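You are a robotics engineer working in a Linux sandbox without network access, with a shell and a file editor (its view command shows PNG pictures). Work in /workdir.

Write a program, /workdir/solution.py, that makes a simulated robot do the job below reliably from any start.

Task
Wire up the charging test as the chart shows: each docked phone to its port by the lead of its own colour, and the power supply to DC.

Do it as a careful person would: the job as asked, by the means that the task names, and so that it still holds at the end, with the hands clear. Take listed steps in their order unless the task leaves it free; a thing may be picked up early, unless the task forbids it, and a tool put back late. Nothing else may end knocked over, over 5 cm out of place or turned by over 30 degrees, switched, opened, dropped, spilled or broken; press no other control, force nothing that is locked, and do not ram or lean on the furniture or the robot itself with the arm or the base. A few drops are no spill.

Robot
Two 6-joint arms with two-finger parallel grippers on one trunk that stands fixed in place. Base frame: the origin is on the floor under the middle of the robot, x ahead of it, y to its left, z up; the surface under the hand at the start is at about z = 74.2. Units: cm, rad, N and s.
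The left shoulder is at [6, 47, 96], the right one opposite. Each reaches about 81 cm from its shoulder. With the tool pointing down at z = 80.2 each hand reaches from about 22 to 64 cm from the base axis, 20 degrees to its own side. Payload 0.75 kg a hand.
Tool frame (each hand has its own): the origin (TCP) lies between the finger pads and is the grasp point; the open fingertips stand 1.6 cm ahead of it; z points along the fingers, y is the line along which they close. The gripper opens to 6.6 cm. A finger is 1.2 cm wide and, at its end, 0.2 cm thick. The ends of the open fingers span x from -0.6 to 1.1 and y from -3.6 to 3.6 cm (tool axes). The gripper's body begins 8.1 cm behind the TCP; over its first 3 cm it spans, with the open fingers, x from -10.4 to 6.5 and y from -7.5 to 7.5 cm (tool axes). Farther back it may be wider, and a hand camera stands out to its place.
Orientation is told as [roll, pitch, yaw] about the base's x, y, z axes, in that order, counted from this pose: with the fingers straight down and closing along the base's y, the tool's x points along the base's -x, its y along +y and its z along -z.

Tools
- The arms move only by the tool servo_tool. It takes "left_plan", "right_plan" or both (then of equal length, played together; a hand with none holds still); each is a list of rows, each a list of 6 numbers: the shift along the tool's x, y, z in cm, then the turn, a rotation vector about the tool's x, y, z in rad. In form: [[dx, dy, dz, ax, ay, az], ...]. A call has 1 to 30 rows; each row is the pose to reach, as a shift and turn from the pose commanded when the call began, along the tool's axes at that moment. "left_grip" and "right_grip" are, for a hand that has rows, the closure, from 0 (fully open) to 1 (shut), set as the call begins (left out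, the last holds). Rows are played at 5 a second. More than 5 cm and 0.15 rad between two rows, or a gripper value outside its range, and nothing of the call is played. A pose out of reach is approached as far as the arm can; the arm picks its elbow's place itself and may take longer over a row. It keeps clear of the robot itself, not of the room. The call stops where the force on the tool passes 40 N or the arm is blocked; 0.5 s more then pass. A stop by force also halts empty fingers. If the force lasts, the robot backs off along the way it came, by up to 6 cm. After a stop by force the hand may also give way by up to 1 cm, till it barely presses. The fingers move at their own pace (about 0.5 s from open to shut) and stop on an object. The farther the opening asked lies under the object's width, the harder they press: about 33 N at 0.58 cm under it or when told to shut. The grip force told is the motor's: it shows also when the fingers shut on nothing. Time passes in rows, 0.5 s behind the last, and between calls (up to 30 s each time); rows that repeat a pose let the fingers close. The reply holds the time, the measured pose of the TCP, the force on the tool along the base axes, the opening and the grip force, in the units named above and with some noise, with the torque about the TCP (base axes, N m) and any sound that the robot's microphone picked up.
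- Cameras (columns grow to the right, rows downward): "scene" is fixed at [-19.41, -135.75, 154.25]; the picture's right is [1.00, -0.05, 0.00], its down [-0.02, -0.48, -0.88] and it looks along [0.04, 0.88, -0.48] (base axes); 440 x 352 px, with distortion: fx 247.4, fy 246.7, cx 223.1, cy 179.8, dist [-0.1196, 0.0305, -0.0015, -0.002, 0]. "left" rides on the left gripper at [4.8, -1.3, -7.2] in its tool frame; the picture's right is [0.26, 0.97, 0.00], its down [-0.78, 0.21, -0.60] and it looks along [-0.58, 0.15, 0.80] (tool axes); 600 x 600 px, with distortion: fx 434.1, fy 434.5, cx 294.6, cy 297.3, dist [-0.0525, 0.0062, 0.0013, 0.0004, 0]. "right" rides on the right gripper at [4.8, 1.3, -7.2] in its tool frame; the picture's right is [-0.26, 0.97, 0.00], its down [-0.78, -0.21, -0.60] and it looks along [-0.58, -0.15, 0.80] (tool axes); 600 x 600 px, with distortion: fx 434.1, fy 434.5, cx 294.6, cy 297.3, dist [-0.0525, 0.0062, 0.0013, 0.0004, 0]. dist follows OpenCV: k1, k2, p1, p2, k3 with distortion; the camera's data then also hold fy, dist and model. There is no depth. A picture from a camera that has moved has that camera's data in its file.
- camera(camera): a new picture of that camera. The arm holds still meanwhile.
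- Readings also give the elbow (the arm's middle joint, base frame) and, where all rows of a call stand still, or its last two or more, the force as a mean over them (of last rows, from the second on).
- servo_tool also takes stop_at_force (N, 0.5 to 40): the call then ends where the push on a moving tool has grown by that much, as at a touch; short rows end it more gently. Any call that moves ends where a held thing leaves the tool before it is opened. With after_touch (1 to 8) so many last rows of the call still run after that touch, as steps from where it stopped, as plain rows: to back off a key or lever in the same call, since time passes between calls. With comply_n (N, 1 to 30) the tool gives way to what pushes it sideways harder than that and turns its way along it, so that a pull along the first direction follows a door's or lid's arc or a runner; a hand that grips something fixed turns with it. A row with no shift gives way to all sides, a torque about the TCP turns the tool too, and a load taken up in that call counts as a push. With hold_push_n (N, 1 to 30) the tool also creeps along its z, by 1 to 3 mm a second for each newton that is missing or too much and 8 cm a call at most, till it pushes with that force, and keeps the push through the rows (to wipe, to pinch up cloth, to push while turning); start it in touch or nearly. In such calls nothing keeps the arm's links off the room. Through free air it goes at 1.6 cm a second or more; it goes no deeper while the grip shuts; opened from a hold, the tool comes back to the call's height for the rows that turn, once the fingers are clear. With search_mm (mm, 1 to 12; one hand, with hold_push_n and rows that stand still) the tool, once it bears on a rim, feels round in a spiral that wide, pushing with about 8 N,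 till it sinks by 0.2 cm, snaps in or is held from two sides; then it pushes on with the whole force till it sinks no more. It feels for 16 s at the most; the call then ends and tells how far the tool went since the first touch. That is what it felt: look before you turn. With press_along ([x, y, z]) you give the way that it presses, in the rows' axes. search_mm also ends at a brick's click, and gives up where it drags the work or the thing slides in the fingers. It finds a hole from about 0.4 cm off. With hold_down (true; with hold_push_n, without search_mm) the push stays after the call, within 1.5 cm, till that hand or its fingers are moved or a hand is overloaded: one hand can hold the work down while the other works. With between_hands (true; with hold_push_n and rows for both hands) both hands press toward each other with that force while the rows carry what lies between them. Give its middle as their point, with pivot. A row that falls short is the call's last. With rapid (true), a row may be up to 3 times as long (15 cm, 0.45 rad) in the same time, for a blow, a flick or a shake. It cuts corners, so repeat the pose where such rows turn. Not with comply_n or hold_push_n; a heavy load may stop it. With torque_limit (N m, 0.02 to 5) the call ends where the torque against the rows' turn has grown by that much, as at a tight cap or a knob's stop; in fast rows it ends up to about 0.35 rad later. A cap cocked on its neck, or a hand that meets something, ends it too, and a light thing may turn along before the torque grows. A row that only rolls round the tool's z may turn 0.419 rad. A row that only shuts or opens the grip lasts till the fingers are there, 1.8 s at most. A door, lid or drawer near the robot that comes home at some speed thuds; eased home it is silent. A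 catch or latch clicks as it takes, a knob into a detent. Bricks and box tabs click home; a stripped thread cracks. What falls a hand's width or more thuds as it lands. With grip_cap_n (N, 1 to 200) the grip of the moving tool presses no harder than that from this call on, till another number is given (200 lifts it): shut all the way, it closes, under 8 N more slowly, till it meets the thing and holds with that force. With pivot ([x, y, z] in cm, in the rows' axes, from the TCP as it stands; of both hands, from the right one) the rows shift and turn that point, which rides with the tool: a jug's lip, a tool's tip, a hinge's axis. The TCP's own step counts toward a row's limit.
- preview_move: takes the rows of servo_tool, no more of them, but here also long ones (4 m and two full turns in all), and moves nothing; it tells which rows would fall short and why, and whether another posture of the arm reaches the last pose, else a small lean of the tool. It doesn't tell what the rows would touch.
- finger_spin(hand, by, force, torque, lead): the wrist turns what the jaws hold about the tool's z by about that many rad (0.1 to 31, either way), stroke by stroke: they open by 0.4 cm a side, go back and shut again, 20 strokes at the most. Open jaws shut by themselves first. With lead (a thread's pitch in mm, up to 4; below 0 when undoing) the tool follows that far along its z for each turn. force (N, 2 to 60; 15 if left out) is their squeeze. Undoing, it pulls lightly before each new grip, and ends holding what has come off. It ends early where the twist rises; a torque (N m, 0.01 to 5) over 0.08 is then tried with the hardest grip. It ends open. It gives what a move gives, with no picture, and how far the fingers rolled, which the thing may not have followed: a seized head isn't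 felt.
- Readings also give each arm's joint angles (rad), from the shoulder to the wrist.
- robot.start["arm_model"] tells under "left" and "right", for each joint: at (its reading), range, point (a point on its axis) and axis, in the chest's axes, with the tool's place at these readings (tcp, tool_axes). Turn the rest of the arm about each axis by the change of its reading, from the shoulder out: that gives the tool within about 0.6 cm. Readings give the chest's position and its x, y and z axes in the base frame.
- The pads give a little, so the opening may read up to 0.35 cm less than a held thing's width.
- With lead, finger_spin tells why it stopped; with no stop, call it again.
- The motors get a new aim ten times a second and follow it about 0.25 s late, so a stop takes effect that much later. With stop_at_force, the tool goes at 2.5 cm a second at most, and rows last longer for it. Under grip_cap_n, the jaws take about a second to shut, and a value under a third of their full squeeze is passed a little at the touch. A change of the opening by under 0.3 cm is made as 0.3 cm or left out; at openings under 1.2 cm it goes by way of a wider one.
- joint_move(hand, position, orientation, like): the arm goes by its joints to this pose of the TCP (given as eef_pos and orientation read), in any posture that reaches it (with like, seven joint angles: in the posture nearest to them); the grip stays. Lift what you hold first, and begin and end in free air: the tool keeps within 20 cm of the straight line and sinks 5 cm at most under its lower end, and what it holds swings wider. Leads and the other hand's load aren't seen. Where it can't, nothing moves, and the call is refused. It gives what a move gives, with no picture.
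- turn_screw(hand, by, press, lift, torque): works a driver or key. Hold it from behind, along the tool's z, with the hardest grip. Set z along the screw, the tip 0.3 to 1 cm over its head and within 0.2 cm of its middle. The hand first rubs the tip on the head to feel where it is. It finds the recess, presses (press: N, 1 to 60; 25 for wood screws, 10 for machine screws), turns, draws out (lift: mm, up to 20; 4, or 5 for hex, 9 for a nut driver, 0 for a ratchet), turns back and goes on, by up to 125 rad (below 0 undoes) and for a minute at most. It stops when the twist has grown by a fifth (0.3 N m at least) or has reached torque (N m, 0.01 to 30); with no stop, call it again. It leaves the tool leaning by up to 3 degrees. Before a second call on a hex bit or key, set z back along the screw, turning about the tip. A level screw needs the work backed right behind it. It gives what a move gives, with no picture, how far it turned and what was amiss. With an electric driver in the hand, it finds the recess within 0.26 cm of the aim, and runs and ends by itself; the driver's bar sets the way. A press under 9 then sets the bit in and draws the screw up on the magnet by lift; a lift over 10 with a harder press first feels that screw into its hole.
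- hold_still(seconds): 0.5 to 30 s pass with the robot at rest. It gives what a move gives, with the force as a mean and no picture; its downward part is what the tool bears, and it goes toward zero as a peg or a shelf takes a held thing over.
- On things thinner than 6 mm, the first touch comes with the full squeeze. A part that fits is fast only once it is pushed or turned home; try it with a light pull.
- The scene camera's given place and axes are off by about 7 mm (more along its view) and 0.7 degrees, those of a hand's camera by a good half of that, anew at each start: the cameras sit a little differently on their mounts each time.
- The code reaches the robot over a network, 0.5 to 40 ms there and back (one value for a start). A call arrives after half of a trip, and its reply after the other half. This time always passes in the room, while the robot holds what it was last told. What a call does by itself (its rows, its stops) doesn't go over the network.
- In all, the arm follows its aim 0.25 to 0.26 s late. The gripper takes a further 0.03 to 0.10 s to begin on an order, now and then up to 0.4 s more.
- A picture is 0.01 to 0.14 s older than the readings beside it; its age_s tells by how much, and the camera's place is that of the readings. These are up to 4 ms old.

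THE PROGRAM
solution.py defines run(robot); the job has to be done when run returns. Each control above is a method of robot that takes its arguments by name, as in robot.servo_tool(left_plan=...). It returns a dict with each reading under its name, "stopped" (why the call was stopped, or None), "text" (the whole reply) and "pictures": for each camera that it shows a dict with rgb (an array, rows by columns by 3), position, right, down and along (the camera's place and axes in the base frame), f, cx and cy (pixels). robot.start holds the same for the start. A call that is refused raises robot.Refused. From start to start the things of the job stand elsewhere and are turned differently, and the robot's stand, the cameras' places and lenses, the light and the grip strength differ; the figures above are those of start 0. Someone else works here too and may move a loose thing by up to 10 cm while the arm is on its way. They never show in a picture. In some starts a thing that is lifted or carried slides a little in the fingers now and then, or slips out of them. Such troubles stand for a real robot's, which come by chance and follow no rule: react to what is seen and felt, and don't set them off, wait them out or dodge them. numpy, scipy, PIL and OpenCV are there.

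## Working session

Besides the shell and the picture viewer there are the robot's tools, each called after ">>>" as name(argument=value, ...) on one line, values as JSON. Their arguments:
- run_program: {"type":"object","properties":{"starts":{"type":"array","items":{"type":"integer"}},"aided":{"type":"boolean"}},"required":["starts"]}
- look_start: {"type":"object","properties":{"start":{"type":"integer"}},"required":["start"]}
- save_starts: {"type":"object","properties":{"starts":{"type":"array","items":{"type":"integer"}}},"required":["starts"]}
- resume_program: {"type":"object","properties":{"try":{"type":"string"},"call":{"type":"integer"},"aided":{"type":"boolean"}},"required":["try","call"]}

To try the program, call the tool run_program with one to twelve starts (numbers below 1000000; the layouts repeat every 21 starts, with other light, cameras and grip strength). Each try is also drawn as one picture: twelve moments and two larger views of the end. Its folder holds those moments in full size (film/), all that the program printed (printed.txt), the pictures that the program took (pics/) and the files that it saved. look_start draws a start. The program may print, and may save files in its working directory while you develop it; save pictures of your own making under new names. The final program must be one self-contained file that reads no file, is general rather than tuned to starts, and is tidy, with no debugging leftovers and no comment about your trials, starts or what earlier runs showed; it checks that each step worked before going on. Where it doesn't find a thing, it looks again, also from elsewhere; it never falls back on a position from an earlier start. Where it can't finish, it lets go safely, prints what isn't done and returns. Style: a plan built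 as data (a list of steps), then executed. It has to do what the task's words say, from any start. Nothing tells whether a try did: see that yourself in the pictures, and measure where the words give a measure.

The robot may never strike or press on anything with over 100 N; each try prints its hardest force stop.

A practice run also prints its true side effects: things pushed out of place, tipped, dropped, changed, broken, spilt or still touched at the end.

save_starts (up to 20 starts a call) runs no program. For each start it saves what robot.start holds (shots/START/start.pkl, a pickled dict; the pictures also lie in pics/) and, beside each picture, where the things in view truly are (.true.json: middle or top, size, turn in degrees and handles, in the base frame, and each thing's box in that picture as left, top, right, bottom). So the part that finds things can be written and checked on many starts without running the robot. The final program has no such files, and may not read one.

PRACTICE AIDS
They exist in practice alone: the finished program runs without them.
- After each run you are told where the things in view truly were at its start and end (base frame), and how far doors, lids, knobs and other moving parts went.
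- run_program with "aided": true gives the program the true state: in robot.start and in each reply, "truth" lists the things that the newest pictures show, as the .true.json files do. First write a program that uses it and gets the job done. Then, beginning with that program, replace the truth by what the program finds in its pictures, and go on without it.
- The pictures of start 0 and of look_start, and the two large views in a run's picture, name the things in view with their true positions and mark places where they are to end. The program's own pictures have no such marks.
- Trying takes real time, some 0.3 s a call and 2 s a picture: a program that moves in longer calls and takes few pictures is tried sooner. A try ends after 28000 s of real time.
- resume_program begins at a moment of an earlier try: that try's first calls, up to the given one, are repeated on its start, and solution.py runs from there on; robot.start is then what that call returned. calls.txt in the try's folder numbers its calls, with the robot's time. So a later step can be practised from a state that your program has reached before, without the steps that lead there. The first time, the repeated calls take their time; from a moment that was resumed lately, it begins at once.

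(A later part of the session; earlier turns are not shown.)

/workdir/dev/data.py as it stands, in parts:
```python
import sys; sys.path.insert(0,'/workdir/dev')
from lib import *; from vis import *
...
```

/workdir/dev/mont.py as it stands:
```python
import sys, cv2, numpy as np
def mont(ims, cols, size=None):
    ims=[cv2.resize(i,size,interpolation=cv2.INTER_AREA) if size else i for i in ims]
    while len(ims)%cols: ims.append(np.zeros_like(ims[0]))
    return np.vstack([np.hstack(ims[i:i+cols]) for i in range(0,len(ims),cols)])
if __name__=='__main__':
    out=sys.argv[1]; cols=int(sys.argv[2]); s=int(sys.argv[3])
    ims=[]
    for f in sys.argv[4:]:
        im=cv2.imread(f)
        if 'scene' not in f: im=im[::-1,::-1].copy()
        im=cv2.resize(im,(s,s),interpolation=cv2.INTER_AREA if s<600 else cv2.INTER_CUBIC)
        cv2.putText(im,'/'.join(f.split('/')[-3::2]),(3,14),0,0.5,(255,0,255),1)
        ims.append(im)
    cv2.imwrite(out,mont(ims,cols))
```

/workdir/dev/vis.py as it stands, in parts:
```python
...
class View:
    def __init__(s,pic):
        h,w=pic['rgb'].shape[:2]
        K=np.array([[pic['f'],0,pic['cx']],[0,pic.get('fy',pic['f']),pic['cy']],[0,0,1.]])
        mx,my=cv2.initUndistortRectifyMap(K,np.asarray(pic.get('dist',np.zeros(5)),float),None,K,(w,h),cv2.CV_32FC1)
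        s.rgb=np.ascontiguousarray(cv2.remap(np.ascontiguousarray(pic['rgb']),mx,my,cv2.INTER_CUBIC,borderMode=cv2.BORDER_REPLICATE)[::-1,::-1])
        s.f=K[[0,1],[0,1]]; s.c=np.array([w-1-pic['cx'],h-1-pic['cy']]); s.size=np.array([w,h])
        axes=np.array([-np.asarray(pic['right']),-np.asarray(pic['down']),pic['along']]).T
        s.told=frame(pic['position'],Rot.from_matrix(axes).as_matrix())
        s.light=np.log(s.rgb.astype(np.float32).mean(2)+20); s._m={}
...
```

```bash
mkdir -p /workdir/dev/src && cd /workdir/dev/src && cat > 1_geometry.py <<'E'
"""Wire up the charging test as its chart shows.

Lengths are in cm, angles in rad and forces in N; a pose is a 4x4 matrix.
The rig frame lies on the mat under the middle of the charger's front, with x
into the rig, y to the left and z up. A plug's frame lies in the middle of its
body, with x toward its metal tip.
"""
from dataclasses import dataclass

import cv2
import numpy as np
from scipy.optimize import linear_sum_assignment
from scipy.spatial.transform import Rotation

HANDS = ("left", "right")
MAT_Z = 74.2
X, Y, Z = np.eye(3)
DEG = np.pi / 180
FINGERS_DOWN = np.diag([-1.0, 1.0, -1.0])


class Trouble(Exception):
    """A step did not work."""


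# ------------------------------------------------------------------ geometry

def unit(v):
    v = np.asarray(v, float)
    return v / (np.linalg.norm(v, axis=-1, keepdims=True) + 1e-12)


def wrap(angle):
    return (angle + np.pi) % (2 * np.pi) - np.pi


def frame(place=(0, 0, 0), turn=(0, 0, 0)):
    """The pose with this origin and this rotation matrix or vector."""
    turn = np.array(turn, float)
    pose = np.eye(4)
    pose[:3, :3] = turn if turn.ndim == 2 else cv2.Rodrigues(turn)[0]
    pose[:3, 3] = place
    return pose


def inv(pose):
    back = pose[:3, :3].T
    return frame(-back @ pose[:3, 3], back)


def apply(pose, points):
    return np.asarray(points, float) @ pose[:3, :3].T + pose[:3, 3]


def twist(pose):
    return np.r_[pose[:3, 3], Rotation.from_matrix(pose[:3, :3]).as_rotvec()]


def untwist(vector):
    return frame(vector[:3], vector[3:])


def adjoint(pose):
    """Takes a small twist from the pose's own axes to its parent's."""
    turn, out = pose[:3, :3], np.zeros((6, 6))
    out[:3, :3] = out[3:, 3:] = turn
    out[:3, 3:] = np.cross(pose[:3, 3], turn.T).T
    return out


def spread(pose, sigmas):
    """Covariance, in the parent's axes, of errors given in the pose's own."""
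    carry = adjoint(pose) * np.asarray(sigmas, float)
    return carry @ carry.T


def shifted(pose, by):
    return frame(by) @ pose


def heading(pose):
    return np.arctan2(pose[1, 0], pose[0, 0])


def tool_pose(place, angles):
    """The tool at this place and [roll, pitch, yaw]."""
    return frame(place, Rotation.from_euler("xyz", angles).as_matrix() @ FINGERS_DOWN)


def tool_angles(pose):
    return Rotation.from_matrix(pose[:3, :3] @ FINGERS_DOWN).as_euler("xyz")


def grid(*axes):
    return np.stack(np.meshgrid(*axes, indexing="ij"), -1).reshape(-1, len(axes)).astype(float)


E
cat > 2_pictures.py <<'E'
# ------------------------------------------------------------------ pictures

HUES = {"red": 28 * DEG, "yellow": 80 * DEG, "green": 160 * DEG, "blue": -112 * DEG}
STEP, RIDGE, GROOVE, EITHER = range(4)


def sample(image, pixels):
    """The image at these pixel places, which have any leading shape."""
    flat = pixels.reshape(-1, 2).astype(np.float32)
    count, row = len(flat), 1024
    flat = np.resize(flat, (count // row + 1, row, 2))
    values = cv2.remap(image, flat, None, cv2.INTER_LINEAR)
    return values.reshape((-1,) + image.shape[2:])[:count].reshape(pixels.shape[:-1] + image.shape[2:])


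def ramp(values, low, high):
    return np.clip((values - low) / (high - low), 0, 1)


class View:
    """A hand camera's picture, upright and free of distortion."""

    def __init__(self, picture):
        rows, columns = picture["rgb"].shape[:2]
        self.focal = np.array([picture["f"], picture.get("fy", picture["f"])])
        lens = np.array([[self.focal[0], 0, picture["cx"]], [0, self.focal[1], picture["cy"]], [0, 0, 1.0]])
        bend = np.asarray(picture.get("dist", np.zeros(5)), float)
        maps = cv2.initUndistortRectifyMap(lens, bend, None, lens, (columns, rows), cv2.CV_32FC1)
        flat = cv2.remap(np.ascontiguousarray(picture["rgb"]), *maps, cv2.INTER_CUBIC,
                         borderMode=cv2.BORDER_REPLICATE)
        self.rgb = flat[::-1, ::-1].astype(np.float32)
        self.size = np.array([columns, rows])
        self.centre = self.size - 1 - lens[:2, 2]
        axes = np.array([picture["right"], picture["down"], picture["along"]]).T * [-1, -1, 1]
        self.told = frame(picture["position"], Rotation.from_matrix(axes).as_matrix())
        self.light = np.log(self.rgb.mean(2) + 20)
        self.chroma = self._chroma()
        self.clear = np.ones((rows, columns), np.float32)
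        self._slopes = {}

    def _chroma(self):
        """Two colour axes that ignore brightness, with the colour cast taken out."""
        logs = np.log(cv2.GaussianBlur(self.rgb, (0, 0), 0.7) + 12)
        chroma = logs @ np.array([[1, 0.577], [-1, 0.577], [0, -1.155]], np.float32) * 0.707
        lit = chroma[::4, ::4][self.light[::4, ::4] >= np.median(self.light)]
        return chroma - np.median(lit, axis=0)

    def colour(self, name):
        """How surely each pixel has this colour, from 0 to 1."""
        along = self.chroma @ np.float32([np.cos(HUES[name]), np.sin(HUES[name])])
        across = self.chroma @ np.float32([-np.sin(HUES[name]), np.cos(HUES[name])])
        return ramp(along, 0.15, 0.35) * ramp(np.arctan2(np.abs(across), along), 0.55, 0.4)

    def coloured(self):
        return ramp(np.linalg.norm(self.chroma, axis=2), 0.15, 0.35)

    def pixels(self, points):
        return points[..., :2] / np.maximum(points[..., 2:], 0.1) * self.focal + self.centre

    def rays(self, pixels):
        flat = (pixels - self.centre) / self.focal
        return np.concatenate([flat, np.ones_like(flat[..., :1])], -1)

    def slopes(self, blur, key="light"):
        """First and second derivatives of the brightness or of one colour."""
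        if (blur, key) not in self._slopes:
            if key in HUES:
                image = self.chroma @ np.float32([np.cos(HUES[key]), np.sin(HUES[key])])
            else:
                image = self.light
            image = cv2.GaussianBlur(image, (0, 0), blur)
            first = [cv2.Sobel(image, -1, *order, scale=blur / 8) for order in ((1, 0), (0, 1))]
            second = [cv2.Sobel(image, -1, *order, scale=blur ** 2 / 4) for order in ((2, 0), (1, 1), (0, 2))]
            self._slopes[blur, key] = np.dstack(first), np.dstack(second)
        return self._slopes[blur, key]

    def response(self, pixels, normals, kinds, blur, key="light"):
        """Edge strength at pixels[i, :] for an edge of kinds[i] across normals[i]."""
        first, second = (sample(image, pixels) for image in self.slopes(blur, key))
        nx, ny, kinds = normals[:, :1], normals[:, 1:], kinds[:, None]
        step = first[..., 0] * nx + first[..., 1] * ny
        skew = 0.7 * np.abs(first[..., 1] * nx - first[..., 0] * ny)
        ridge = -(second[..., 0] * nx * nx + 2 * second[..., 1] * nx * ny + second[..., 2] * ny * ny)
        return np.select([kinds == STEP, kinds == EITHER, kinds == RIDGE],
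                         [step - skew, np.abs(step) - skew, ridge], -ridge)

    def peaks(self, pixels, normals, kinds, reach, key):
        """Offsets along each normal at which an edge lies, and how sure each is."""
        steps = np.arange(-reach - 1, reach + 2)
        line = pixels[:, None] + steps[:, None] * normals[:, None]
        along = normals[:, None, ::-1] * [-1.5, 1.5]
        strength = sum(self.response(line + k * along, normals, kinds, 1.0, key) for k in (-1, 0, 1)) / 3
        before, at, after = strength[:, :-2], strength[:, 1:-1], strength[:, 2:]
        top = (at > before) & (at >= after) & (at > 0.008)
        fraction = 0.5 * (before - after) / np.minimum(before - 2 * at + after, -1e-9)
        return steps[1:-1] + np.where(top, fraction, 0), np.where(top, at ** 2 / (at ** 2 + 0.025 ** 2), 0)

    def motion(self, points, normals):
        """Pixels that each point moves along its normal for a twist in camera axes."""
        scaled = normals * self.focal / points[:, 2:]
        gain = np.c_[scaled, -(scaled * points[:, :2]).sum(1) / points[:, 2]]
        return np.c_[gain, np.cross(points, gain)]


def behind(boxes, eye, points):
    """Which points are hidden from the eye by one of the boxes."""
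    rays = points - eye
    rays = np.where(np.abs(rays) < 1e-9, 1e-9, rays)
    low, high = (boxes[:, None, 0] + 0.1 - eye) / rays, (boxes[:, None, 1] - 0.1 - eye) / rays
    enter, leave = np.minimum(low, high).max(2), np.maximum(low, high).min(2)
    return ((enter < leave) & (enter < 1) & (leave > 0)).any(0)


class Edges:
    """A shape known by straight edges: (from, to, bright side, kind, samples)."""

    key = "light"

    def __init__(self, lines, boxes=None, masked=True):
        rows = []
        for start, end, side, kind, count in lines:
            start, end = np.array(start, float), np.array(end, float)
            for part in (np.arange(count) + 0.5) / count:
                rows.append(np.r_[start + part * (end - start), unit(end - start), side, kind])
        rows = np.array(rows)
        self.points, self.along, self.sides, self.kinds = rows[:, :3], rows[:, 3:6], rows[:, 6:9], rows[:, 9]
        self.boxes, self.masked = boxes, masked

    def outline(self, view, pose):
        """Points, image normals and kinds of the edges that the view should show."""
        points, turn = apply(pose, self.points), pose[:3, :3].T
        pixels = view.pixels(points)
        along = view.pixels(points + 0.01 * self.along @ turn) - pixels
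        side = view.pixels(points + 0.01 * self.sides @ turn) - pixels
        normals = unit(along)[:, ::-1] * [-1, 1]
        normals *= np.where((normals * side).sum(1) < 0, -1, 1)[:, None]
        seen = (points[:, 2] > 2) & ((pixels > 4) & (pixels < view.size - 5)).all(1)
        seen &= np.linalg.norm(along, axis=1) * points[:, 2] > 0.002 * view.focal[0]
        if self.masked:
            seen &= sample(view.clear, pixels) > 0.5
        if self.boxes is not None:
            seen &= ~behind(self.boxes, inv(pose)[:3, 3], self.points)
        return points[seen], normals[seen], self.kinds[seen]


@dataclass
class Fit:
    """A shape's pose in camera axes, and what the picture alone says about it."""
    pose: np.ndarray
    info: np.ndarray
    pull: np.ndarray
    support: float
    count: float


def fit(view, shape, guess, cov, reach=0, widths=(6, 4, 2.5, 1.5, 1, 1), start=None):
    """Draws a shape onto the edges in the view, from a guess with this covariance."""
    pose = guess if start is None else start
    prior = np.linalg.inv(cov)
    if reach:
        pose = best_shift(view, shape, pose, prior, reach)
    for width in widths:
        points, normals, kinds = shape.outline(view, pose)
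        if len(points) < 6:
            return Fit(guess, np.zeros((6, 6)), np.zeros(6), 0.0, 0.0)
        gain = view.motion(points, normals)
        offsets, sure = view.peaks(view.pixels(points), normals, kinds, int(2.5 * width + 1), shape.key)
        step, strayed = np.zeros(6), twist(pose @ inv(guess))
        for _ in range(4):
            match = sure * np.exp(-0.5 * ((offsets - (gain @ step)[:, None]) / width) ** 2)
            total = match.sum(1)
            errors = (match * offsets).sum(1) / (total + 1e-9)
            weights = total / (total + 0.3)
            weighted = gain.T * weights / width ** 2
            info = weighted @ gain
            step = np.linalg.solve(info + prior, weighted @ errors - prior @ strayed)
        pose = untwist(step) @ pose
    return Fit(pose, info, weighted @ (errors - gain @ step), weights.mean(), weights.sum())


def best_shift(view, shape, pose, prior, reach):
    """The pose after the image shift, within reach pixels, that suits the edges best."""
    points, normals, kinds = shape.outline(view, pose)
    if len(points) < 6:
        return pose
    shifts = grid(*[np.arange(-reach, reach + 1, 2)] * 2)
    strength = view.response(view.pixels(points)[:, None] + shifts, normals, kinds, 2.0, shape.key)
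    score = (np.maximum(strength, 0) ** 2 / (strength ** 2 + 0.04 ** 2)).mean(0)
    shift = shifts[np.argmax(score * (1 - 0.25 * (shifts ** 2).sum(1) / reach ** 2))]
    gain = np.vstack([view.motion(points, np.tile(axis, (len(points), 1))) for axis in np.eye(2)])
    weighted = gain.T * 2 / len(points)
    return untwist(np.linalg.solve(weighted @ gain + prior, weighted @ np.repeat(shift, len(points)))) @ pose


E
cat > 3_shapes.py <<'E'
# ------------------------------------------------------ the rig and the fingers

DOCKS = (23.5, 14.5, -14.5, -23.5)
PORTS = {"1": 7.0, "2": 3.5, "3": 0.0, "4": -3.5, "DC": -7.0}
OUTLET = -33.5
DOCK_SOCKET_Z, PORT_Z, OUTLET_Z = 3.4, 3.14, 3.18
CHARGER = ((0.05, -9.1, 0), (10.75, 9.1, 6.17))
SUPPLY = ((0.03, -37.55, 0), (16.0, -29.43, 10.93))
DOCK_BEDS = [((1.3, 10, 0), (15.3, 28, 3.8)), ((1.3, -28, 0), (15.3, -10, 3.8))]
DOCK_POSTS = [((-0.47, y + side * 3.5 - 1, 0), (1.3, y + side * 3.5 + 1, 3.7)) for y in DOCKS for side in (1, -1)]
RIG_BOXES = np.array([CHARGER, SUPPLY] + DOCK_BEDS + DOCK_POSTS, float)


def oblong(x, y, z, half_wide, half_high, kind, samples, bright=1):
    """The four sides of an upright rectangle that faces the robot."""
    wide, high = half_wide - 0.24 * half_high, 0.76 * half_high
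    lines = []
    for s in (1, -1):
        lines.append(((x, y - wide, z + s * half_high), (x, y + wide, z + s * half_high), -s * bright * Z, kind, samples))
        lines.append(((x, y + s * half_wide, z - high), (x, y + s * half_wide, z + high), -s * bright * Y, kind, 4))
    return lines


def ring(x, y, z, radius, kind):
    lines = []
    for angle in np.arange(16) * np.pi / 8:
        out = np.array([0, np.cos(angle), np.sin(angle)])
        middle, along = np.array([x, y, z]) + radius * out, 0.01 * np.cross(X, out)
        lines.append((middle - along, middle + along, out, kind, 1))
    return lines


def dock_edges(y):
    lines = oblong(0, y, DOCK_SOCKET_Z, 0.511, 0.217, RIDGE, 6)
    lines.append(((0, y - 2.2, 3.08), (0, y + 2.2, 3.08), Z, EITHER, 4))
    lines.append(((14.13, y - 3, 4.15), (14.13, y + 3, 4.15), X, STEP, 5))
    for s in (1, -1):
        inner, outer, front = y + s * 2.5, y + s * 4.5, -0.47
        lines += [((front, inner + s * 0.1, 0.05), (front, outer - s * 0.1, 0.05), Z, STEP, 4),
                  ((front, inner + s * 0.1, 3.71), (front, outer - s * 0.1, 3.71), Z, EITHER, 3),
                  ((front, inner, 0.2), (front, inner, 3.5), s * Y, EITHER, 6),
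                  ((1.5, y + s * 3.444, 4.15), (13.6, y + s * 3.444, 4.15), s * Y, STEP, 9)]
        if y + s * 9 not in DOCKS:
            lines.append(((front, outer, 0.2), (front, outer, 3.5), Y, EITHER, 6))
        elif s > 0:
            lines += [((front, outer, 0.2), (front, outer, 3.5), Y, GROOVE, 6),
                      ((1.5, outer, 4.15), (14.1, outer, 4.15), Y, GROOVE, 6)]
    return lines


def rig_edges():
    lines = [line for y in DOCKS for line in dock_edges(y)]
    (front, right, _), (back, left, top) = CHARGER
    for name, y in PORTS.items():
        round_port = name == "DC"
        lines += ring(front, y, PORT_Z, 0.35, RIDGE) if round_port else oblong(front, y, PORT_Z, 0.698, 0.317, RIDGE, 7)
    lines += [((front, right + 0.3, 0.11), (front, left - 0.3, 0.11), -Z, STEP, 20),
              ((front, right + 0.3, top), (front, left - 0.3, top), Z, STEP, 12),
              ((back, right + 0.3, top), (back, left - 0.3, top), Z, STEP, 14)]
    lines += [((front + 0.5, y, top), (back - 0.5, y, top), np.sign(y) * Y, STEP, 6) for y in (left, right)]
    (front, right, _), (_, left, top) = SUPPLY
    lines += ring(front, OUTLET, OUTLET_Z, 0.304, STEP) + oblong(front, OUTLET, 8.795, 3.336, 1.305, STEP, 8, -1)
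    lines += [((front, right + 0.3, 0.21), (front, left - 0.3, 0.21), Z, STEP, 10),
              ((front, right + 0.3, top), (front, left - 0.3, top), Z, EITHER, 8)]
    lines += [((front, y, 0.3), (front, y, top - 0.3), Y, EITHER, 12) for y in (left, right)]
    return Edges(lines, RIG_BOXES)


RIG = rig_edges()
FINGER = {"tip": ((-0.1, -0.009, 1.621), (0.85, 0.004, 1.647)),
          "front": ((-0.155, -0.02, 1.6), (-2.116, 0.51, -4.0)),
          "outer": ((0.829, 0.139, 1.6), (1.577, 1.622, -2.0))}


def finger_line(name, side, width, parts=(0, 1)):
    """Two points on one edge of one finger, in tool axes."""
    start, end = (np.array(FINGER[name]) + Y * width / 2) * [1, side, 1]
    return np.array([start + part * (end - start) for part in parts])


def finger_edges(width):
    lines = []
    for s in (1, -1):
        lines += [(*finger_line("tip", s, width, (0.25, 0.9)), 0.3 * Z - s * Y, STEP, 5),
                  (*finger_line("front", s, width, (0.04, 0.65)), -0.2 * X - s * Y, STEP, 16),
                  (*finger_line("outer", s, width, (0.04, 0.6)), X + 0.5 * s * Y, STEP, 12)]
    return Edges(lines, masked=False)


def mask_fingers(view, tool, width, margin):
    """Marks the pixels that the fingers cover; tool is the tool's pose in camera axes."""
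    covered = np.zeros(view.clear.shape, np.uint8)
    for side in (1, -1):
        front, outer = (view.pixels(apply(tool, finger_line(name, side, width))) for name in ("front", "outer"))
        tip = view.pixels(apply(tool, finger_line("tip", side, width)))
        far = [line[0] + 3000 * unit(line[1] - line[0]) for line in (front, outer)]
        cv2.fillConvexPoly(covered, cv2.convexHull(np.int32(np.round([front[0], outer[0], *tip, *far]))), 1)
    view.clear = np.float32(cv2.distanceTransform(1 - covered, cv2.DIST_L2, 3) > margin)


def rig_patches():
    """Points on and before the rig, with how coloured and how dark each looks."""
    groups = [(grid([2, 7, 12], [y + d for y in DOCKS for d in (-2.2, 0, 2.2)], [3.8]), 1, 0),
              (grid([2, 7, 12], [-27.6, -19.5, -18.5, -10.5, 10.5, 18.5, 19.5, 27.6], [4.1]), -1, -1),
              (grid([-0.5], [y + d for y in DOCKS for d in (-3.5, 3.5)], [1.8]), -1, -1),
              (grid([1, 5, 9.5], np.linspace(-8, 8, 6), [6.1]), -0.5, 1),
              (grid([0], np.linspace(-8, 8, 6), [1.5]), -0.5, 1),
              (grid([-3], np.linspace(-27, 27, 19), [0]), -0.5, -0.5),
              (grid([17], np.linspace(-26, 26, 19), [4]), -0.5, -1)]
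    points = np.vstack([group[0] for group in groups])
    return points, np.vstack([np.tile(group[1:], (len(group[0]), 1)) for group in groups])


def search_rig(view, guess, cov, rng):
    """Coarse pose of the rig in camera axes, by its coloured, light and dark patches."""
    points, looks = rig_patches()
    light = cv2.GaussianBlur(view.light, (0, 0), 2)
    usual = np.median(light[view.clear > 0])
    coloured = view.coloured()
    dark = ramp(light, usual - 0.15, usual - 0.45) * (1 - coloured)
    image = np.dstack([(2 * cv2.GaussianBlur(part, (0, 0), 2) - 0.7) * view.clear for part in (coloured, dark)])
    prior, root = np.linalg.inv(cov), np.linalg.cholesky(cov)
    points = apply(guess, points)
    trials = rng.standard_normal((6000, 6)) @ root.T
    for scale in (0.3, 0.2, 0.12, 0.08, 0.05, 0.03):
        moved = np.einsum("nij,pj->npi", Rotation.from_rotvec(trials[:, 3:]).as_matrix(), points) + trials[:, None, :3]
        score = (sample(image, view.pixels(moved)) * looks).sum((1, 2)) - 0.5 * ((trials @ prior) * trials).sum(1)
        best = trials[np.argsort(-score)[:40]]
        sizes = scale * rng.uniform(0.2, 1.2, (1600, 1))
        trials = np.vstack([best, np.repeat(best, 40, axis=0) + sizes * rng.standard_normal((1600, 6)) @ root.T])
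    return untwist(best[:5].mean(0) if np.ptp(best[:5, :3], axis=0).max() < 3 else best[0]) @ guess


E
cat > 4_arm.py <<'E'
# ------------------------------------------------------------------- the arms

OPEN_WIDTH = 6.6
JOINT_STIFFNESS = np.array([80, 400, 280, 35, 110, 8.0]) * 100


class Chain:
    """One arm's kinematics, from the robot's own model."""

    def __init__(self, model, chest):
        self.moving = [i for i, axis in enumerate(model["axis"]) if np.linalg.norm(axis) > 0.5]
        self.zero = np.array(model["at"])[self.moving]
        self.limits = np.array(model["range"])[self.moving]
        self.axes = unit(np.array(model["axis"])[self.moving]) @ chest[:3, :3].T
        self.points = apply(chest, np.array(model["point"])[self.moving])
        self.tool = chest @ frame(model["tcp"], Rotation.from_matrix(np.array(model["tool_axes"]).T).as_matrix())
        self.shoulder = self.points[1]
        self.wrist = apply(inv(self.tool), self.points[4])
        self.span = np.linalg.norm(np.diff(self.points[[1, 2, 4]], axis=0), axis=1).sum()

    def forward(self, joints):
        """The tool's pose, and its shift and turn for each joint's turn."""
        turn, shift, axes, points = np.eye(3), np.zeros(3), [], []
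        for axis, point, angle in zip(self.axes, self.points, joints - self.zero):
            axes.append(turn @ axis)
            points.append(turn @ point + shift)
            link = cv2.Rodrigues(axis * angle)[0]
            shift, turn = shift + turn @ (point - link @ point), turn @ link
        pose = frame(shift, turn) @ self.tool
        return pose, np.vstack([np.cross(axes, pose[:3, 3] - points).T, np.transpose(axes)])

    def inverse(self, goal, joints):
        for _ in range(40):
            pose, jacobian = self.forward(joints)
            error = np.r_[goal[:3, 3] - pose[:3, 3], twist(goal @ inv(pose))[3:]]
            if np.abs(error).max() < 1e-5:
                break
            step = np.linalg.lstsq(jacobian, error, rcond=None)[0]
            joints = joints + step * min(1, 0.3 / np.abs(step).max())
        return joints

    def slack(self, pose):
        """How much farther the wrist could be from the shoulder."""
        return self.span - np.linalg.norm(apply(pose, self.wrist) - self.shoulder)

    def bearing(self, pose):
        away = apply(pose, self.wrist) - self.shoulder
        return np.arctan2(away[1], away[0])

    def angles(self, pose):
        """Roll, pitch and yaw, the yaw within half a turn of the way the arm points."""
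        angles, bearing = tool_angles(pose), self.bearing(pose)
        angles[2] = bearing + wrap(angles[2] - bearing)
        return angles


class Arm:
    """One arm with its camera; its poses are the true ones, as far as calibrated."""

    def __init__(self, robot, name):
        start = robot.start
        self.robot, self.name = robot, name
        chest = frame(start["chest position"], Rotation.from_matrix(np.array(start["chest axes"]).T).as_matrix())
        self.chain = Chain(start["arm_model"][name], chest)
        self.read(start)
        self.aim = self.joints
        self.told_mount = inv(self.chain.forward(self.joints)[0]) @ View(start["pictures"][name]).told
        self.errors = np.zeros(12)
        self.local = np.eye(4)

    def read(self, reply):
        pose = tool_pose(reply[self.name + "_eef_pos"], reply[self.name + "_orientation"])
        self.joints = self.chain.inverse(pose, np.array(reply[self.name + "_joint angles"])[self.chain.moving])
        self.width = reply[self.name + "_width"]
        self.force = np.array(reply[self.name + "_ft_force"])
        self.reply = reply

    @property
    def mount(self):
        return self.told_mount @ untwist(self.errors[6:])

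    @property
    def pose(self):
        return self.pose_at(self.joints)

    def pose_at(self, joints):
        return self.local @ self.chain.forward(joints + self.errors[:6])[0]

    def joints_for(self, pose, near=None):
        near = self.joints if near is None else near
        return self.chain.inverse(inv(self.local) @ pose, near + self.errors[:6]) - self.errors[:6]

    def slack(self, pose):
        return self.chain.slack(inv(self.local) @ pose)

    def play(self, path, opening=None, **options):
        """Moves through these joint postures, one a row. Tells whether it ran to the end."""
        if opening is not None:
            options[self.name + "_grip"] = float(np.clip(1 - opening / OPEN_WIDTH, 0, 1))
        for first in range(0, len(path), 30):
            part = path[first:first + 30]
            origin = inv(self.chain.forward(self.aim)[0])
            rows = [twist(origin @ self.chain.forward(joints)[0]).tolist() for joints in part]
            reply = self.robot.servo_tool(**{self.name + "_plan": rows}, **options)
            self.read(reply)
            if reply["stopped"]:
                self.aim = self.joints
                return False
            self.aim = part[-1]
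        return True

    def move(self, *poses, pace=3.5, rest=1, **options):
        """Moves the tool along straight lines through these poses, at pace cm a row."""
        path, here = [self.aim], self.pose_at(self.aim)
        for goal in poses:
            start = np.r_[here[:3, 3], self.chain.angles(here)]
            change = np.r_[goal[:3, 3], self.chain.angles(goal)] - start
            count = int(max(np.linalg.norm(change[:3]) / pace, np.linalg.norm(change[3:]) / 0.11)) + 1
            for part in np.arange(1, count + 1) / count:
                pose = tool_pose(*np.split(start + part * change, 2))
                path.append(self.joints_for(self.within_reach(pose), path[-1]))
            here = goal
        return self.play(path[1:] + [path[-1]] * rest, **options)

    def within_reach(self, pose):
        lacking = 0.5 - self.slack(pose)
        if lacking <= 0:
            return pose
        return shifted(pose, lacking * unit(self.chain.shoulder - apply(pose, self.chain.wrist)))

    def grip(self, opening, rows=4):
        self.play([self.aim] * rows, opening)

    def view(self, picture=None):
        view = View(picture or self.robot.camera(camera=self.name)["pictures"][self.name])
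        mask_fingers(view, inv(self.mount), self.width, 6)
        return view


E
cat > 5_calibration.py <<'E'
# ---------------------------------------------------------------- calibration

ARM_ERRORS = [0.025, 0.025, 0.03, 0.045, 0.045, 0.045] + [0.3] * 3 + [0.007] * 3
PICTURE_NOISE = np.diag([0.03] * 3 + [0.0012] * 3) ** 2


class Calibration:
    """Finds the rig's place, the joints' offsets and the cameras' mounts from all pictures so far."""

    def __init__(self, arms):
        self.arms = arms
        self.expected = np.r_[52.0, 0.0, MAT_Z, 0.0, np.zeros(24)]
        self.prior = np.diag(np.r_[6.0, 13.0, 0.3, 0.2, ARM_ERRORS, ARM_ERRORS] ** -2.0)
        self.state, self.cov = self.expected.copy(), np.linalg.inv(self.prior)
        self.sightings = []
        self.rng = np.random.default_rng(0)

    @property
    def rig(self):
        return frame(self.state[:3], self.state[3] * Z)

    def columns(self, arm):
        first = 4 + 12 * HANDS.index(arm.name)
        return slice(first, first + 12)

    def predict(self, arm, joints):
        """The pose in camera axes of the rig, or with no joints of the tool, and its gain on the state."""
        gain = np.zeros((6, len(self.state)))
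        own = gain[:, self.columns(arm)]
        own[:, 6:] = -np.eye(6)
        if joints is None:
            return inv(arm.mount), gain
        tool, jacobian = arm.chain.forward(joints + arm.errors[:6])
        to_camera = inv(tool @ arm.mount)
        own[:, :6] = -adjoint(to_camera @ frame(tool[:3, 3])) @ jacobian
        gain[:, :4] = adjoint(to_camera @ frame(self.state[:3]))[:, [0, 1, 2, 5]]
        return to_camera @ self.rig, gain

    def expect(self, arm, joints):
        pose, gain = self.predict(arm, joints)
        return pose, gain @ self.cov @ gain.T + PICTURE_NOISE

    def add(self, arm, joints, found):
        soften = np.linalg.inv(np.eye(6) + found.info @ PICTURE_NOISE)
        self.sightings.append((arm, joints, found.pose, soften @ found.info, soften @ found.pull))
        self.solve()

    def solve(self):
        for _ in range(3):
            normal, pull = self.prior.copy(), self.prior @ (self.expected - self.state)
            for arm, joints, seen, info, own_pull in self.sightings:
                pose, gain = self.predict(arm, joints)
                error = twist(pose @ inv(seen))
                weight = 1 / np.sqrt(1 + error @ info @ error / 12)
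                normal += weight * gain.T @ info @ gain
                pull += weight * gain.T @ (own_pull - info @ error)
            self.cov = np.linalg.inv(normal)
            self.state = self.state + self.cov @ pull
            for arm in self.arms:
                arm.errors = self.state[self.columns(arm)]

    def see_fingers(self, arm, view):
        guess, cov = self.expect(arm, None)
        found = fit(view, finger_edges(arm.width), guess, cov, reach=30, widths=(6, 4, 3, 2, 1.5, 1))
        if found.support > 0.55:
            self.add(arm, None, found)
            mask_fingers(view, inv(arm.mount), arm.width, 6)

    def see_rig(self, arm, view):
        """Learns from the rig's edges in the view. Tells whether they were found."""
        guess, cov = self.expect(arm, arm.joints)
        points, normals, _ = RIG.outline(view, guess)
        gain = view.motion(points, normals)
        doubt = np.sqrt(np.median(((gain @ cov) * gain).sum(1))) if len(points) else np.inf
        start = search_rig(view, guess, cov, self.rng) if doubt > 15 else None
        reach = int(np.clip(3 * doubt, 4, 16))
        widths = (6, 4, 4, 2.5, 1.5, 1, 1) if doubt > 3 else (2.5, 1.5, 1, 1)
        found = fit(view, RIG, guess, cov, reach, widths, start)
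        good = found.support > 0.4 and found.count > (50 if doubt > 6 else 8)
        arm.local = np.eye(4)
        if good:
            self.add(arm, arm.joints, found)
        return found if good else None


E
cd ..; cat > build.sh <<'E'
#!/bin/sh
cd /workdir/dev && cat src/*.py > core.py
E
chmod +x build.sh; ./build.sh
cat > dbg.py <<'E'
import sys; sys.path.insert(0,'/workdir/dev')
import pickle, json, glob, time
from core import *
from mont import mont
np.set_printoptions(precision=2,suppress=True,linewidth=200)
class Fake:
    class Refused(Exception): pass
    def __init__(s,st): s.start=st
def bgr(view,gam=.7,k=1):
    im=(255*(np.clip(view.rgb[...,::-1],0,255)/255.)**gam).astype(np.uint8)
    return cv2.resize(im,None,fx=k,fy=k,interpolation=cv2.INTER_CUBIC) if k!=1 else im
def draw(view,shape,pose,im=None,k=1,col=(0,255,0),mask=True):
    if im is None:
        im=bgr(view,k=k)
        if mask: im[cv2.resize(view.clear,None,fx=k,fy=k)<.5,0]+=30
    P,n,_=shape.outline(view,pose); uv=view.pixels(P)
    for u,m in zip(uv,n):
        t=np.array([-m[1],m[0]])*1.5; a=((u-t+.5)*k-.5)*16; b=((u+t+.5)*k-.5)*16
        cv2.line(im,tuple(a.astype(int)),tuple(b.astype(int)),col,1,cv2.LINE_AA,4)
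    return im
def label(im,t,y=14): cv2.putText(im,str(t),(3,y),0,.5,(255,0,255),1,cv2.LINE_AA); return im
E
cat > t1.py <<'E'
from dbg import *
ims=[]; R={}
for s in range(40):
    st=pickle.load(open(f'../shots/{s}/start.pkl','rb')); r=Fake(st); arms=[Arm(r,h) for h in HANDS]; c=Calibration(arms); t=time.time(); o=[]
    for a in arms:
        v=a.view(st['pictures'][a.name]); n=len(c.sightings); c.see_fingers(a,v); n=len(c.sightings)-n; f=c.see_rig(a,v)
        o+=[n,f.support if f else 0,f.count if f else 0]
        ims.append((f.support if f else 0,label(draw(v,RIG,f.pose if f else c.expect(a,a.joints)[0]),s)))
    print(s,np.array(o),c.state[:4]*[1,1,1,57],round(time.time()-t,1))
ims.sort(key=lambda x:x[0]); cv2.imwrite('z.png',mont([i[1] for i in ims[:12]],4,(450,450)))
E
python3 t1.py
```

```text
0 [  1.     0.68 140.72   1.     0.66 141.34] [52.65 -6.45 74.11 -7.39] 0.6
1 [  1.     0.7  166.34   1.     0.71 176.28] [53.01  3.63 74.16 -8.31] 0.6
2 [  1.     0.71 206.41   1.     0.73 196.61] [54.61  9.27 74.1   8.56] 0.6
3 [  1.     0.65 116.28   0.     0.59 144.33] [ 53.52 -13.37  74.24  -7.08] 0.5
4 [  1.     0.68 116.73   0.     0.67 163.92] [ 50.18   4.17  74.08 -12.9 ] 0.6
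5 [  1.     0.66 134.47   1.     0.64 167.55] [ 51.12  -9.5   74.05 -10.84] 0.6
6 [  1.     0.     0.     1.     0.7  154.18] [ 54.38 -11.05  74.18  -5.13] 0.5
7 [  1.     0.62 136.08   1.     0.69 174.09] [48.25 10.76 74.07  1.75] 0.6
8 [  1.     0.68 163.27   1.     0.68 155.92] [50.33 -6.91 74.15 -1.99] 0.6
9 [  1.     0.67 130.44   1.     0.71 166.48] [50.25  6.46 74.1   0.51] 0.5
10 [  1.     0.73 104.56   1.     0.62 161.6 ] [51.52 -4.75 74.04 -8.7 ] 0.6
11 [  1.     0.7  103.45   1.     0.7  152.64] [50.54  6.62 74.13 -2.68] 0.6
12 [  1.     0.71 162.38   0.     0.62 173.47] [ 56.29 -14.82  74.11 -10.07] 0.5
13 [  1.     0.73 153.93   0.     0.68 199.75] [ 51.62  -6.5   74.23 -10.35] 0.5
14 [  1.     0.72  96.93   0.     0.68 191.79] [51.2  14.89 74.19  4.3 ] 0.6
15 [  1.     0.68 166.17   1.     0.7  182.31] [53.07  4.06 74.15 10.75] 0.6
16 [  1.     0.7  178.06   1.     0.69 193.86] [49.9   2.43 74.09  4.87] 0.6
17 [  1.     0.72 166.17   1.     0.7  159.54] [50.55 -2.87 74.14  4.11] 0.6
18 [  0.     0.     0.     0.     0.72 191.5 ] [53.27  8.91 74.23  6.06] 0.6
19 [  1.     0.74 166.86   1.     0.7  165.24] [ 57.1  -13.84  74.08  -6.67] 0.6
20 [  1.     0.7  178.24   1.     0.66 160.6 ] [52.46 -0.29 74.11 -2.86] 0.6
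21 [  1.     0.71 124.94   1.     0.7  204.06] [52.64 -6.45 74.13 -7.47] 0.6
22 [  0.     0.68 142.24   1.     0.67 164.92] [52.73  3.61 74.1  -7.48] 0.6
23 [  1.     0.67 182.41   1.     0.69 182.07] [54.52  9.7  74.14  8.43] 0.6
24 [  1.     0.65 144.81   0.     0.65 161.3 ] [ 54.09 -11.89  74.12  -5.73] 0.5
25 [  0.     0.68 112.16   1.     0.68 159.05] [ 49.93   4.32  74.21 -13.08] 0.6
26 [  1.     0.64 115.08   1.     0.69 175.44] [ 51.01  -9.39  74.15 -10.39] 0.5
27 [  1.     0.73 116.48   1.     0.68 162.71] [ 53.86 -11.12  74.06  -5.94] 0.6
28 [  1.     0.66 122.69   1.     0.71 140.14] [48.44 10.23 74.11  1.58] 0.6
29 [  1.     0.69 123.41   1.     0.66 138.5 ] [50.13 -6.93 74.13 -2.12] 0.5
30 [  1.     0.66 120.24   1.     0.67 149.54] [50.48  6.74 74.11  0.54] 0.6
31 [  1.     0.73 152.82   1.     0.68 173.82] [51.64 -4.59 74.11 -8.83] 0.6
32 [  1.     0.66 142.83   0.     0.64 143.7 ] [49.97  6.87 74.15 -3.08] 0.5
33 [  1.     0.71 127.69   1.     0.69 185.  ] [ 56.09 -14.91  74.18 -10.84] 0.6
34 [  1.     0.64 172.52   1.     0.69 142.57] [ 50.95  -6.4   74.17 -11.08] 0.6
35 [  0.     0.69 166.69   1.     0.72 164.13] [51.51 14.76 74.21  4.15] 0.5
36 [  1.     0.7  213.     0.     0.71 199.96] [52.93  3.78 74.19 10.1 ] 0.6
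37 [  1.     0.68 110.19   1.     0.68 215.37] [50.19  2.34 74.13  4.74] 0.6
38 [  1.     0.69 164.28   1.     0.69 192.26] [50.19 -2.98 74.13  4.21] 0.5
39 [  1.     0.7  166.19   1.     0.68 193.62] [54.57  7.9  74.17  4.78] 0.6
```

View /workdir/dev/z.png

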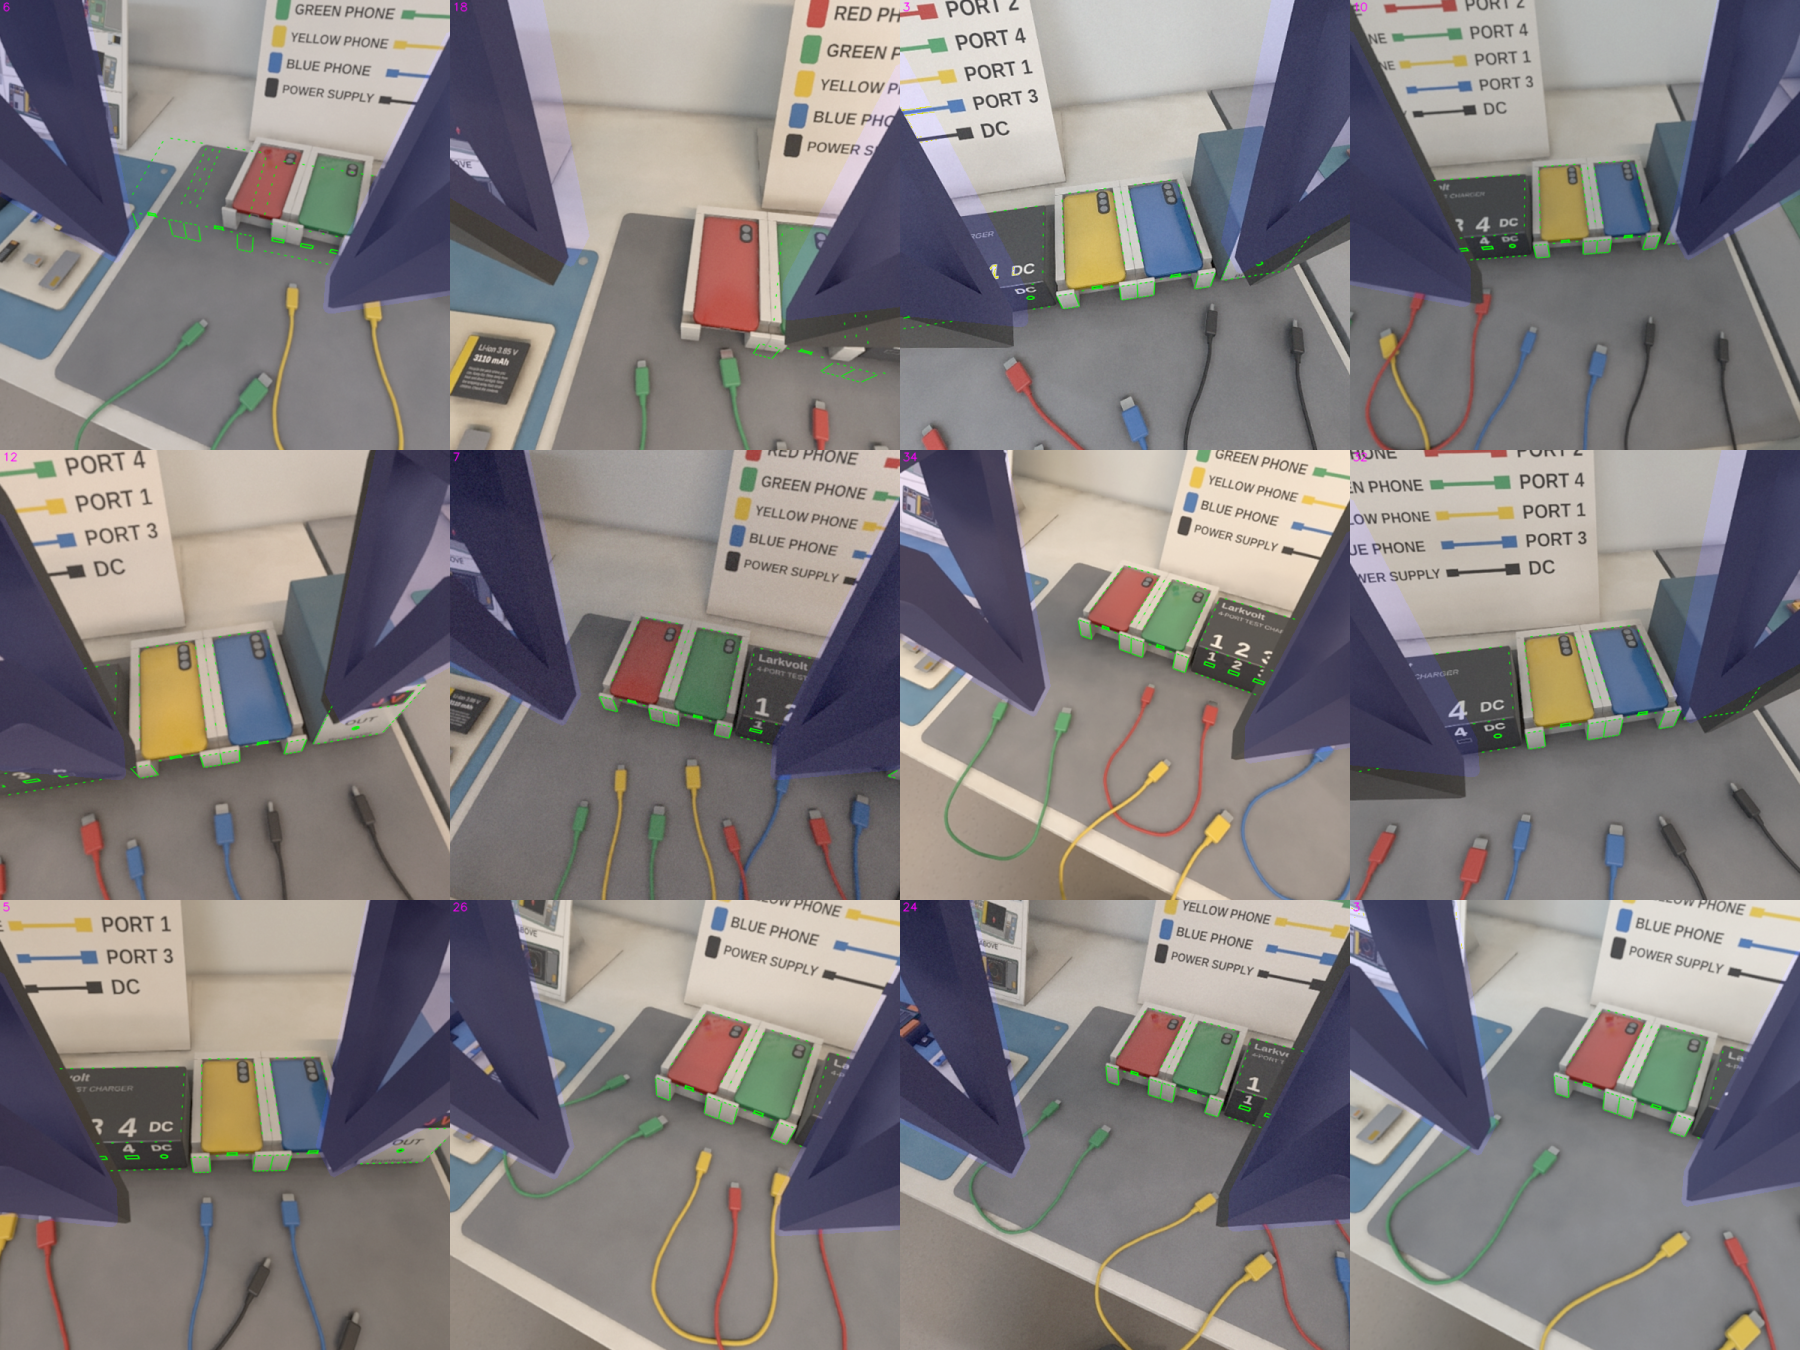

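```bash
cd /workdir/dev; python3 - <<'E'
import re
p='src/2_pictures.py'; s=open(p).read()
s=s[:s.index('def best_shift')]+'''def search(view, points, score, guess, cov, start=None, trials=3000):
    """The pose near the guess at which score(pixels of the points, for each trial) is highest."""
    rng = np.random.default_rng(0)
    prior, root = np.linalg.inv(cov), np.linalg.cholesky(cov)
    points = apply(guess, points)
    tried = rng.standard_normal((trials, 6)) @ root.T * 1.3
    for scale in (0.4, 0.25, 0.15, 0.08, 0.04, 0):
        turns = Rotation.from_rotvec(tried[:, 3:]).as_matrix()
        pixels = view.pixels(np.float32(points @ turns.transpose(0, 2, 1) + tried[:, None, :3]))
        best = tried[np.argsort(0.5 * ((tried @ prior) * tried).sum(1) - score(pixels))[:30]]
        around = np.repeat(best, trials // 90, axis=0)
        steps = scale * rng.uniform(0.2, 1.2, (len(around), 1)) * rng.standard_normal(around.shape)
        tried = np.vstack([best, around + steps @ root.T])
    return untwist(best[0]) @ guess


def search_edges(view, shape, guess, cov):
    points, normals, kinds = shape.outline(view, guess)
    if len(points) < 6:
        return guess

    def score(pixels):
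        strength = view.response(pixels.transpose(1, 0, 2), normals, kinds, 2.5, shape.key)
        return 60 * (np.maximum(strength, 0) ** 2 / (strength ** 2 + 0.05 ** 2)).mean(0)

    return search(view, apply(inv(guess), points), score, guess, cov, trials=1500)


'''
s=s.replace("def search(view, points, score, guess, cov, start=None, trials=3000)","def search(view, points, score, guess, cov, trials)")
s=s.replace("def fit(view, shape, guess, cov, reach=0, widths=(6, 4, 2.5, 1.5, 1, 1), start=None):","def fit(view, shape, guess, cov, start=None, widths=(4, 2.5, 1.5, 1, 1)):")
s=s.replace("""    if reach:
        pose = best_shift(view, shape, pose, prior, reach)
""","")
open(p,'w').write(s)
p='src/3_shapes.py'; s=open(p).read()
s=s[:s.index("    prior, root = np.linalg.inv(cov)")]+'''    return search(view, points, lambda pixels: (sample(image, pixels) * looks).sum((1, 2)), guess, cov, 6000)


'''
s=s.replace("def search_rig(view, guess, cov, rng)","def search_rig(view, guess, cov)")
open(p,'w').write(s)
p='src/5_calibration.py'; s=open(p).read()
s=s.replace("        self.rng = np.random.default_rng(0)\n","")
s=s.replace("found = fit(view, finger_edges(arm.width), guess, cov, reach=30, widths=(6, 4, 3, 2, 1.5, 1))","fingers = finger_edges(arm.width)\n        found = fit(view, fingers, guess, cov, search_edges(view, fingers, guess, cov))")
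a=s.index("        start = search_rig"); b=s.index("        good = ")
s=s[:a]+'''        if doubt > 15:
            found = fit(view, RIG, guess, cov, search_rig(view, guess, cov), (8, 6, 4, 4, 2.5, 1.5, 1, 1))
        elif doubt > 3:
            found = fit(view, RIG, guess, cov, search_edges(view, RIG, guess, cov))
        else:
            found = fit(view, RIG, guess, cov)
'''+s[b:]
open(p,'w').write(s)
E
./build.sh; sed -i 's/n=len(c.sightings)-n;/n=fit(v,finger_edges(a.width),*c.expect(a,None)).support*(len(c.sightings)-n);/' t1.py; python3 t1.py
```

```text
0 [  0.71   0.68 140.72   0.72   0.66 141.34] [52.65 -6.45 74.11 -7.39] 0.6
1 [  0.7    0.7  166.34   0.69   0.71 176.29] [53.01  3.63 74.16 -8.31] 0.6
2 [  0.73   0.71 206.41   0.68   0.73 195.16] [54.61  9.36 74.16  8.09] 0.5
3 [  0.7    0.65 116.28   0.71   0.68 146.07] [ 53.8  -13.19  74.2   -6.62] 0.5
4 [  0.66   0.68 116.73   0.65   0.68 173.44] [ 50.07   4.27  74.15 -13.16] 0.5
5 [  0.69   0.71 127.2    0.67   0.68 165.39] [ 51.18  -9.54  74.17 -10.73] 0.5
6 [  0.71   0.     0.     0.73   0.7  154.18] [ 54.38 -11.05  74.18  -5.13] 0.5
7 [  0.72   0.62 136.06   0.68   0.69 174.09] [48.25 10.76 74.07  1.75] 0.6
8 [  0.71   0.68 163.27   0.7    0.68 155.92] [50.33 -6.91 74.15 -2.  ] 0.6
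9 [  0.72   0.67 130.44   0.67   0.71 166.48] [50.25  6.46 74.1   0.51] 0.5
10 [  0.76   0.41 105.73   0.69   0.     0.  ] [57.32 33.29 74.15 -8.01] 0.6
11 [  0.72   0.7  103.43   0.7    0.7  152.68] [50.54  6.62 74.13 -2.68] 0.5
12 [  0.72   0.71 162.14   0.     0.62 173.48] [ 56.29 -14.82  74.11 -10.07] 0.4
13 [  0.7    0.73 153.93   0.61   0.65 241.18] [ 51.52  -6.49  74.27 -10.58] 0.5
14 [  0.72   0.72  96.94   0.71   0.68 203.38] [51.39 14.86 74.14  4.61] 0.6
15 [  0.71   0.68 166.17   0.72   0.7  182.31] [53.07  4.06 74.15 10.75] 0.5
16 [  0.72   0.7  178.05   0.71   0.69 193.86] [49.9   2.43 74.09  4.87] 0.5
17 [  0.69   0.72 166.17   0.74   0.7  159.54] [50.55 -2.87 74.14  4.11] 0.5
18 [  0.72   0.     0.     0.69   0.72 205.04] [53.52  8.63 74.18  6.21] 0.5
19 [  0.73   0.74 166.86   0.67   0.71 162.9 ] [ 57.1  -13.88  74.15  -7.24] 0.5
20 [  0.72   0.7  178.24   0.66   0.7  161.25] [52.44 -0.21 74.17 -3.37] 0.6
21 [  0.71   0.71 124.94   0.68   0.7  204.05] [52.64 -6.45 74.13 -7.47] 0.5
22 [  0.71   0.68 163.53   0.7    0.69 157.64] [52.72  3.83 74.12 -7.9 ] 0.5
23 [  0.72   0.67 182.42   0.7    0.69 182.07] [54.52  9.7  74.14  8.43] 0.5
24 [  0.71   0.69 143.26   0.     0.65 161.32] [ 54.1  -12.24  74.19  -5.54] 0.5
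25 [  0.71   0.67 117.81   0.69   0.68 159.05] [ 50.14   4.18  74.16 -13.41] 0.5
26 [  0.71   0.64 115.08   0.67   0.69 175.44] [ 51.01  -9.39  74.15 -10.39] 0.6
27 [  0.75   0.     0.     0.69   0.68 162.8 ] [ 53.72 -11.39  74.14  -5.05] 0.6
28 [  0.72   0.66 122.7    0.66   0.71 140.14] [48.44 10.23 74.11  1.58] 0.5
29 [  0.69   0.69 123.47   0.74   0.66 138.5 ] [50.13 -6.93 74.13 -2.12] 0.6
30 [  0.74   0.66 120.24   0.64   0.67 149.54] [50.48  6.74 74.11  0.54] 0.7
31 [  0.72   0.73 152.82   0.67   0.68 173.82] [51.64 -4.59 74.11 -8.83] 0.6
32 [  0.73   0.66 142.83   0.7    0.69 161.17] [50.15  6.9  74.1  -2.65] 0.5
33 [  0.72   0.71 127.69   0.69   0.69 185.  ] [ 56.09 -14.91  74.18 -10.84] 0.6
34 [  0.73   0.67 166.14   0.72   0.69 142.57] [ 50.93  -6.64  74.24 -10.63] 0.6
35 [  0.72   0.69 168.9    0.64   0.72 164.11] [51.43 14.85 74.13  4.09] 0.5
36 [  0.71   0.7  213.     0.72   0.71 203.69] [53.08  3.89 74.15 10.48] 0.6
37 [  0.74   0.68 110.19   0.7    0.68 215.37] [50.19  2.34 74.13  4.74] 0.5
38 [  0.71   0.69 164.28   0.7    0.69 192.27] [50.19 -2.98 74.13  4.21] 0.5
39 [  0.7    0.7  166.19   0.7    0.68 193.62] [54.56  7.9  74.17  4.78] 0.6
```

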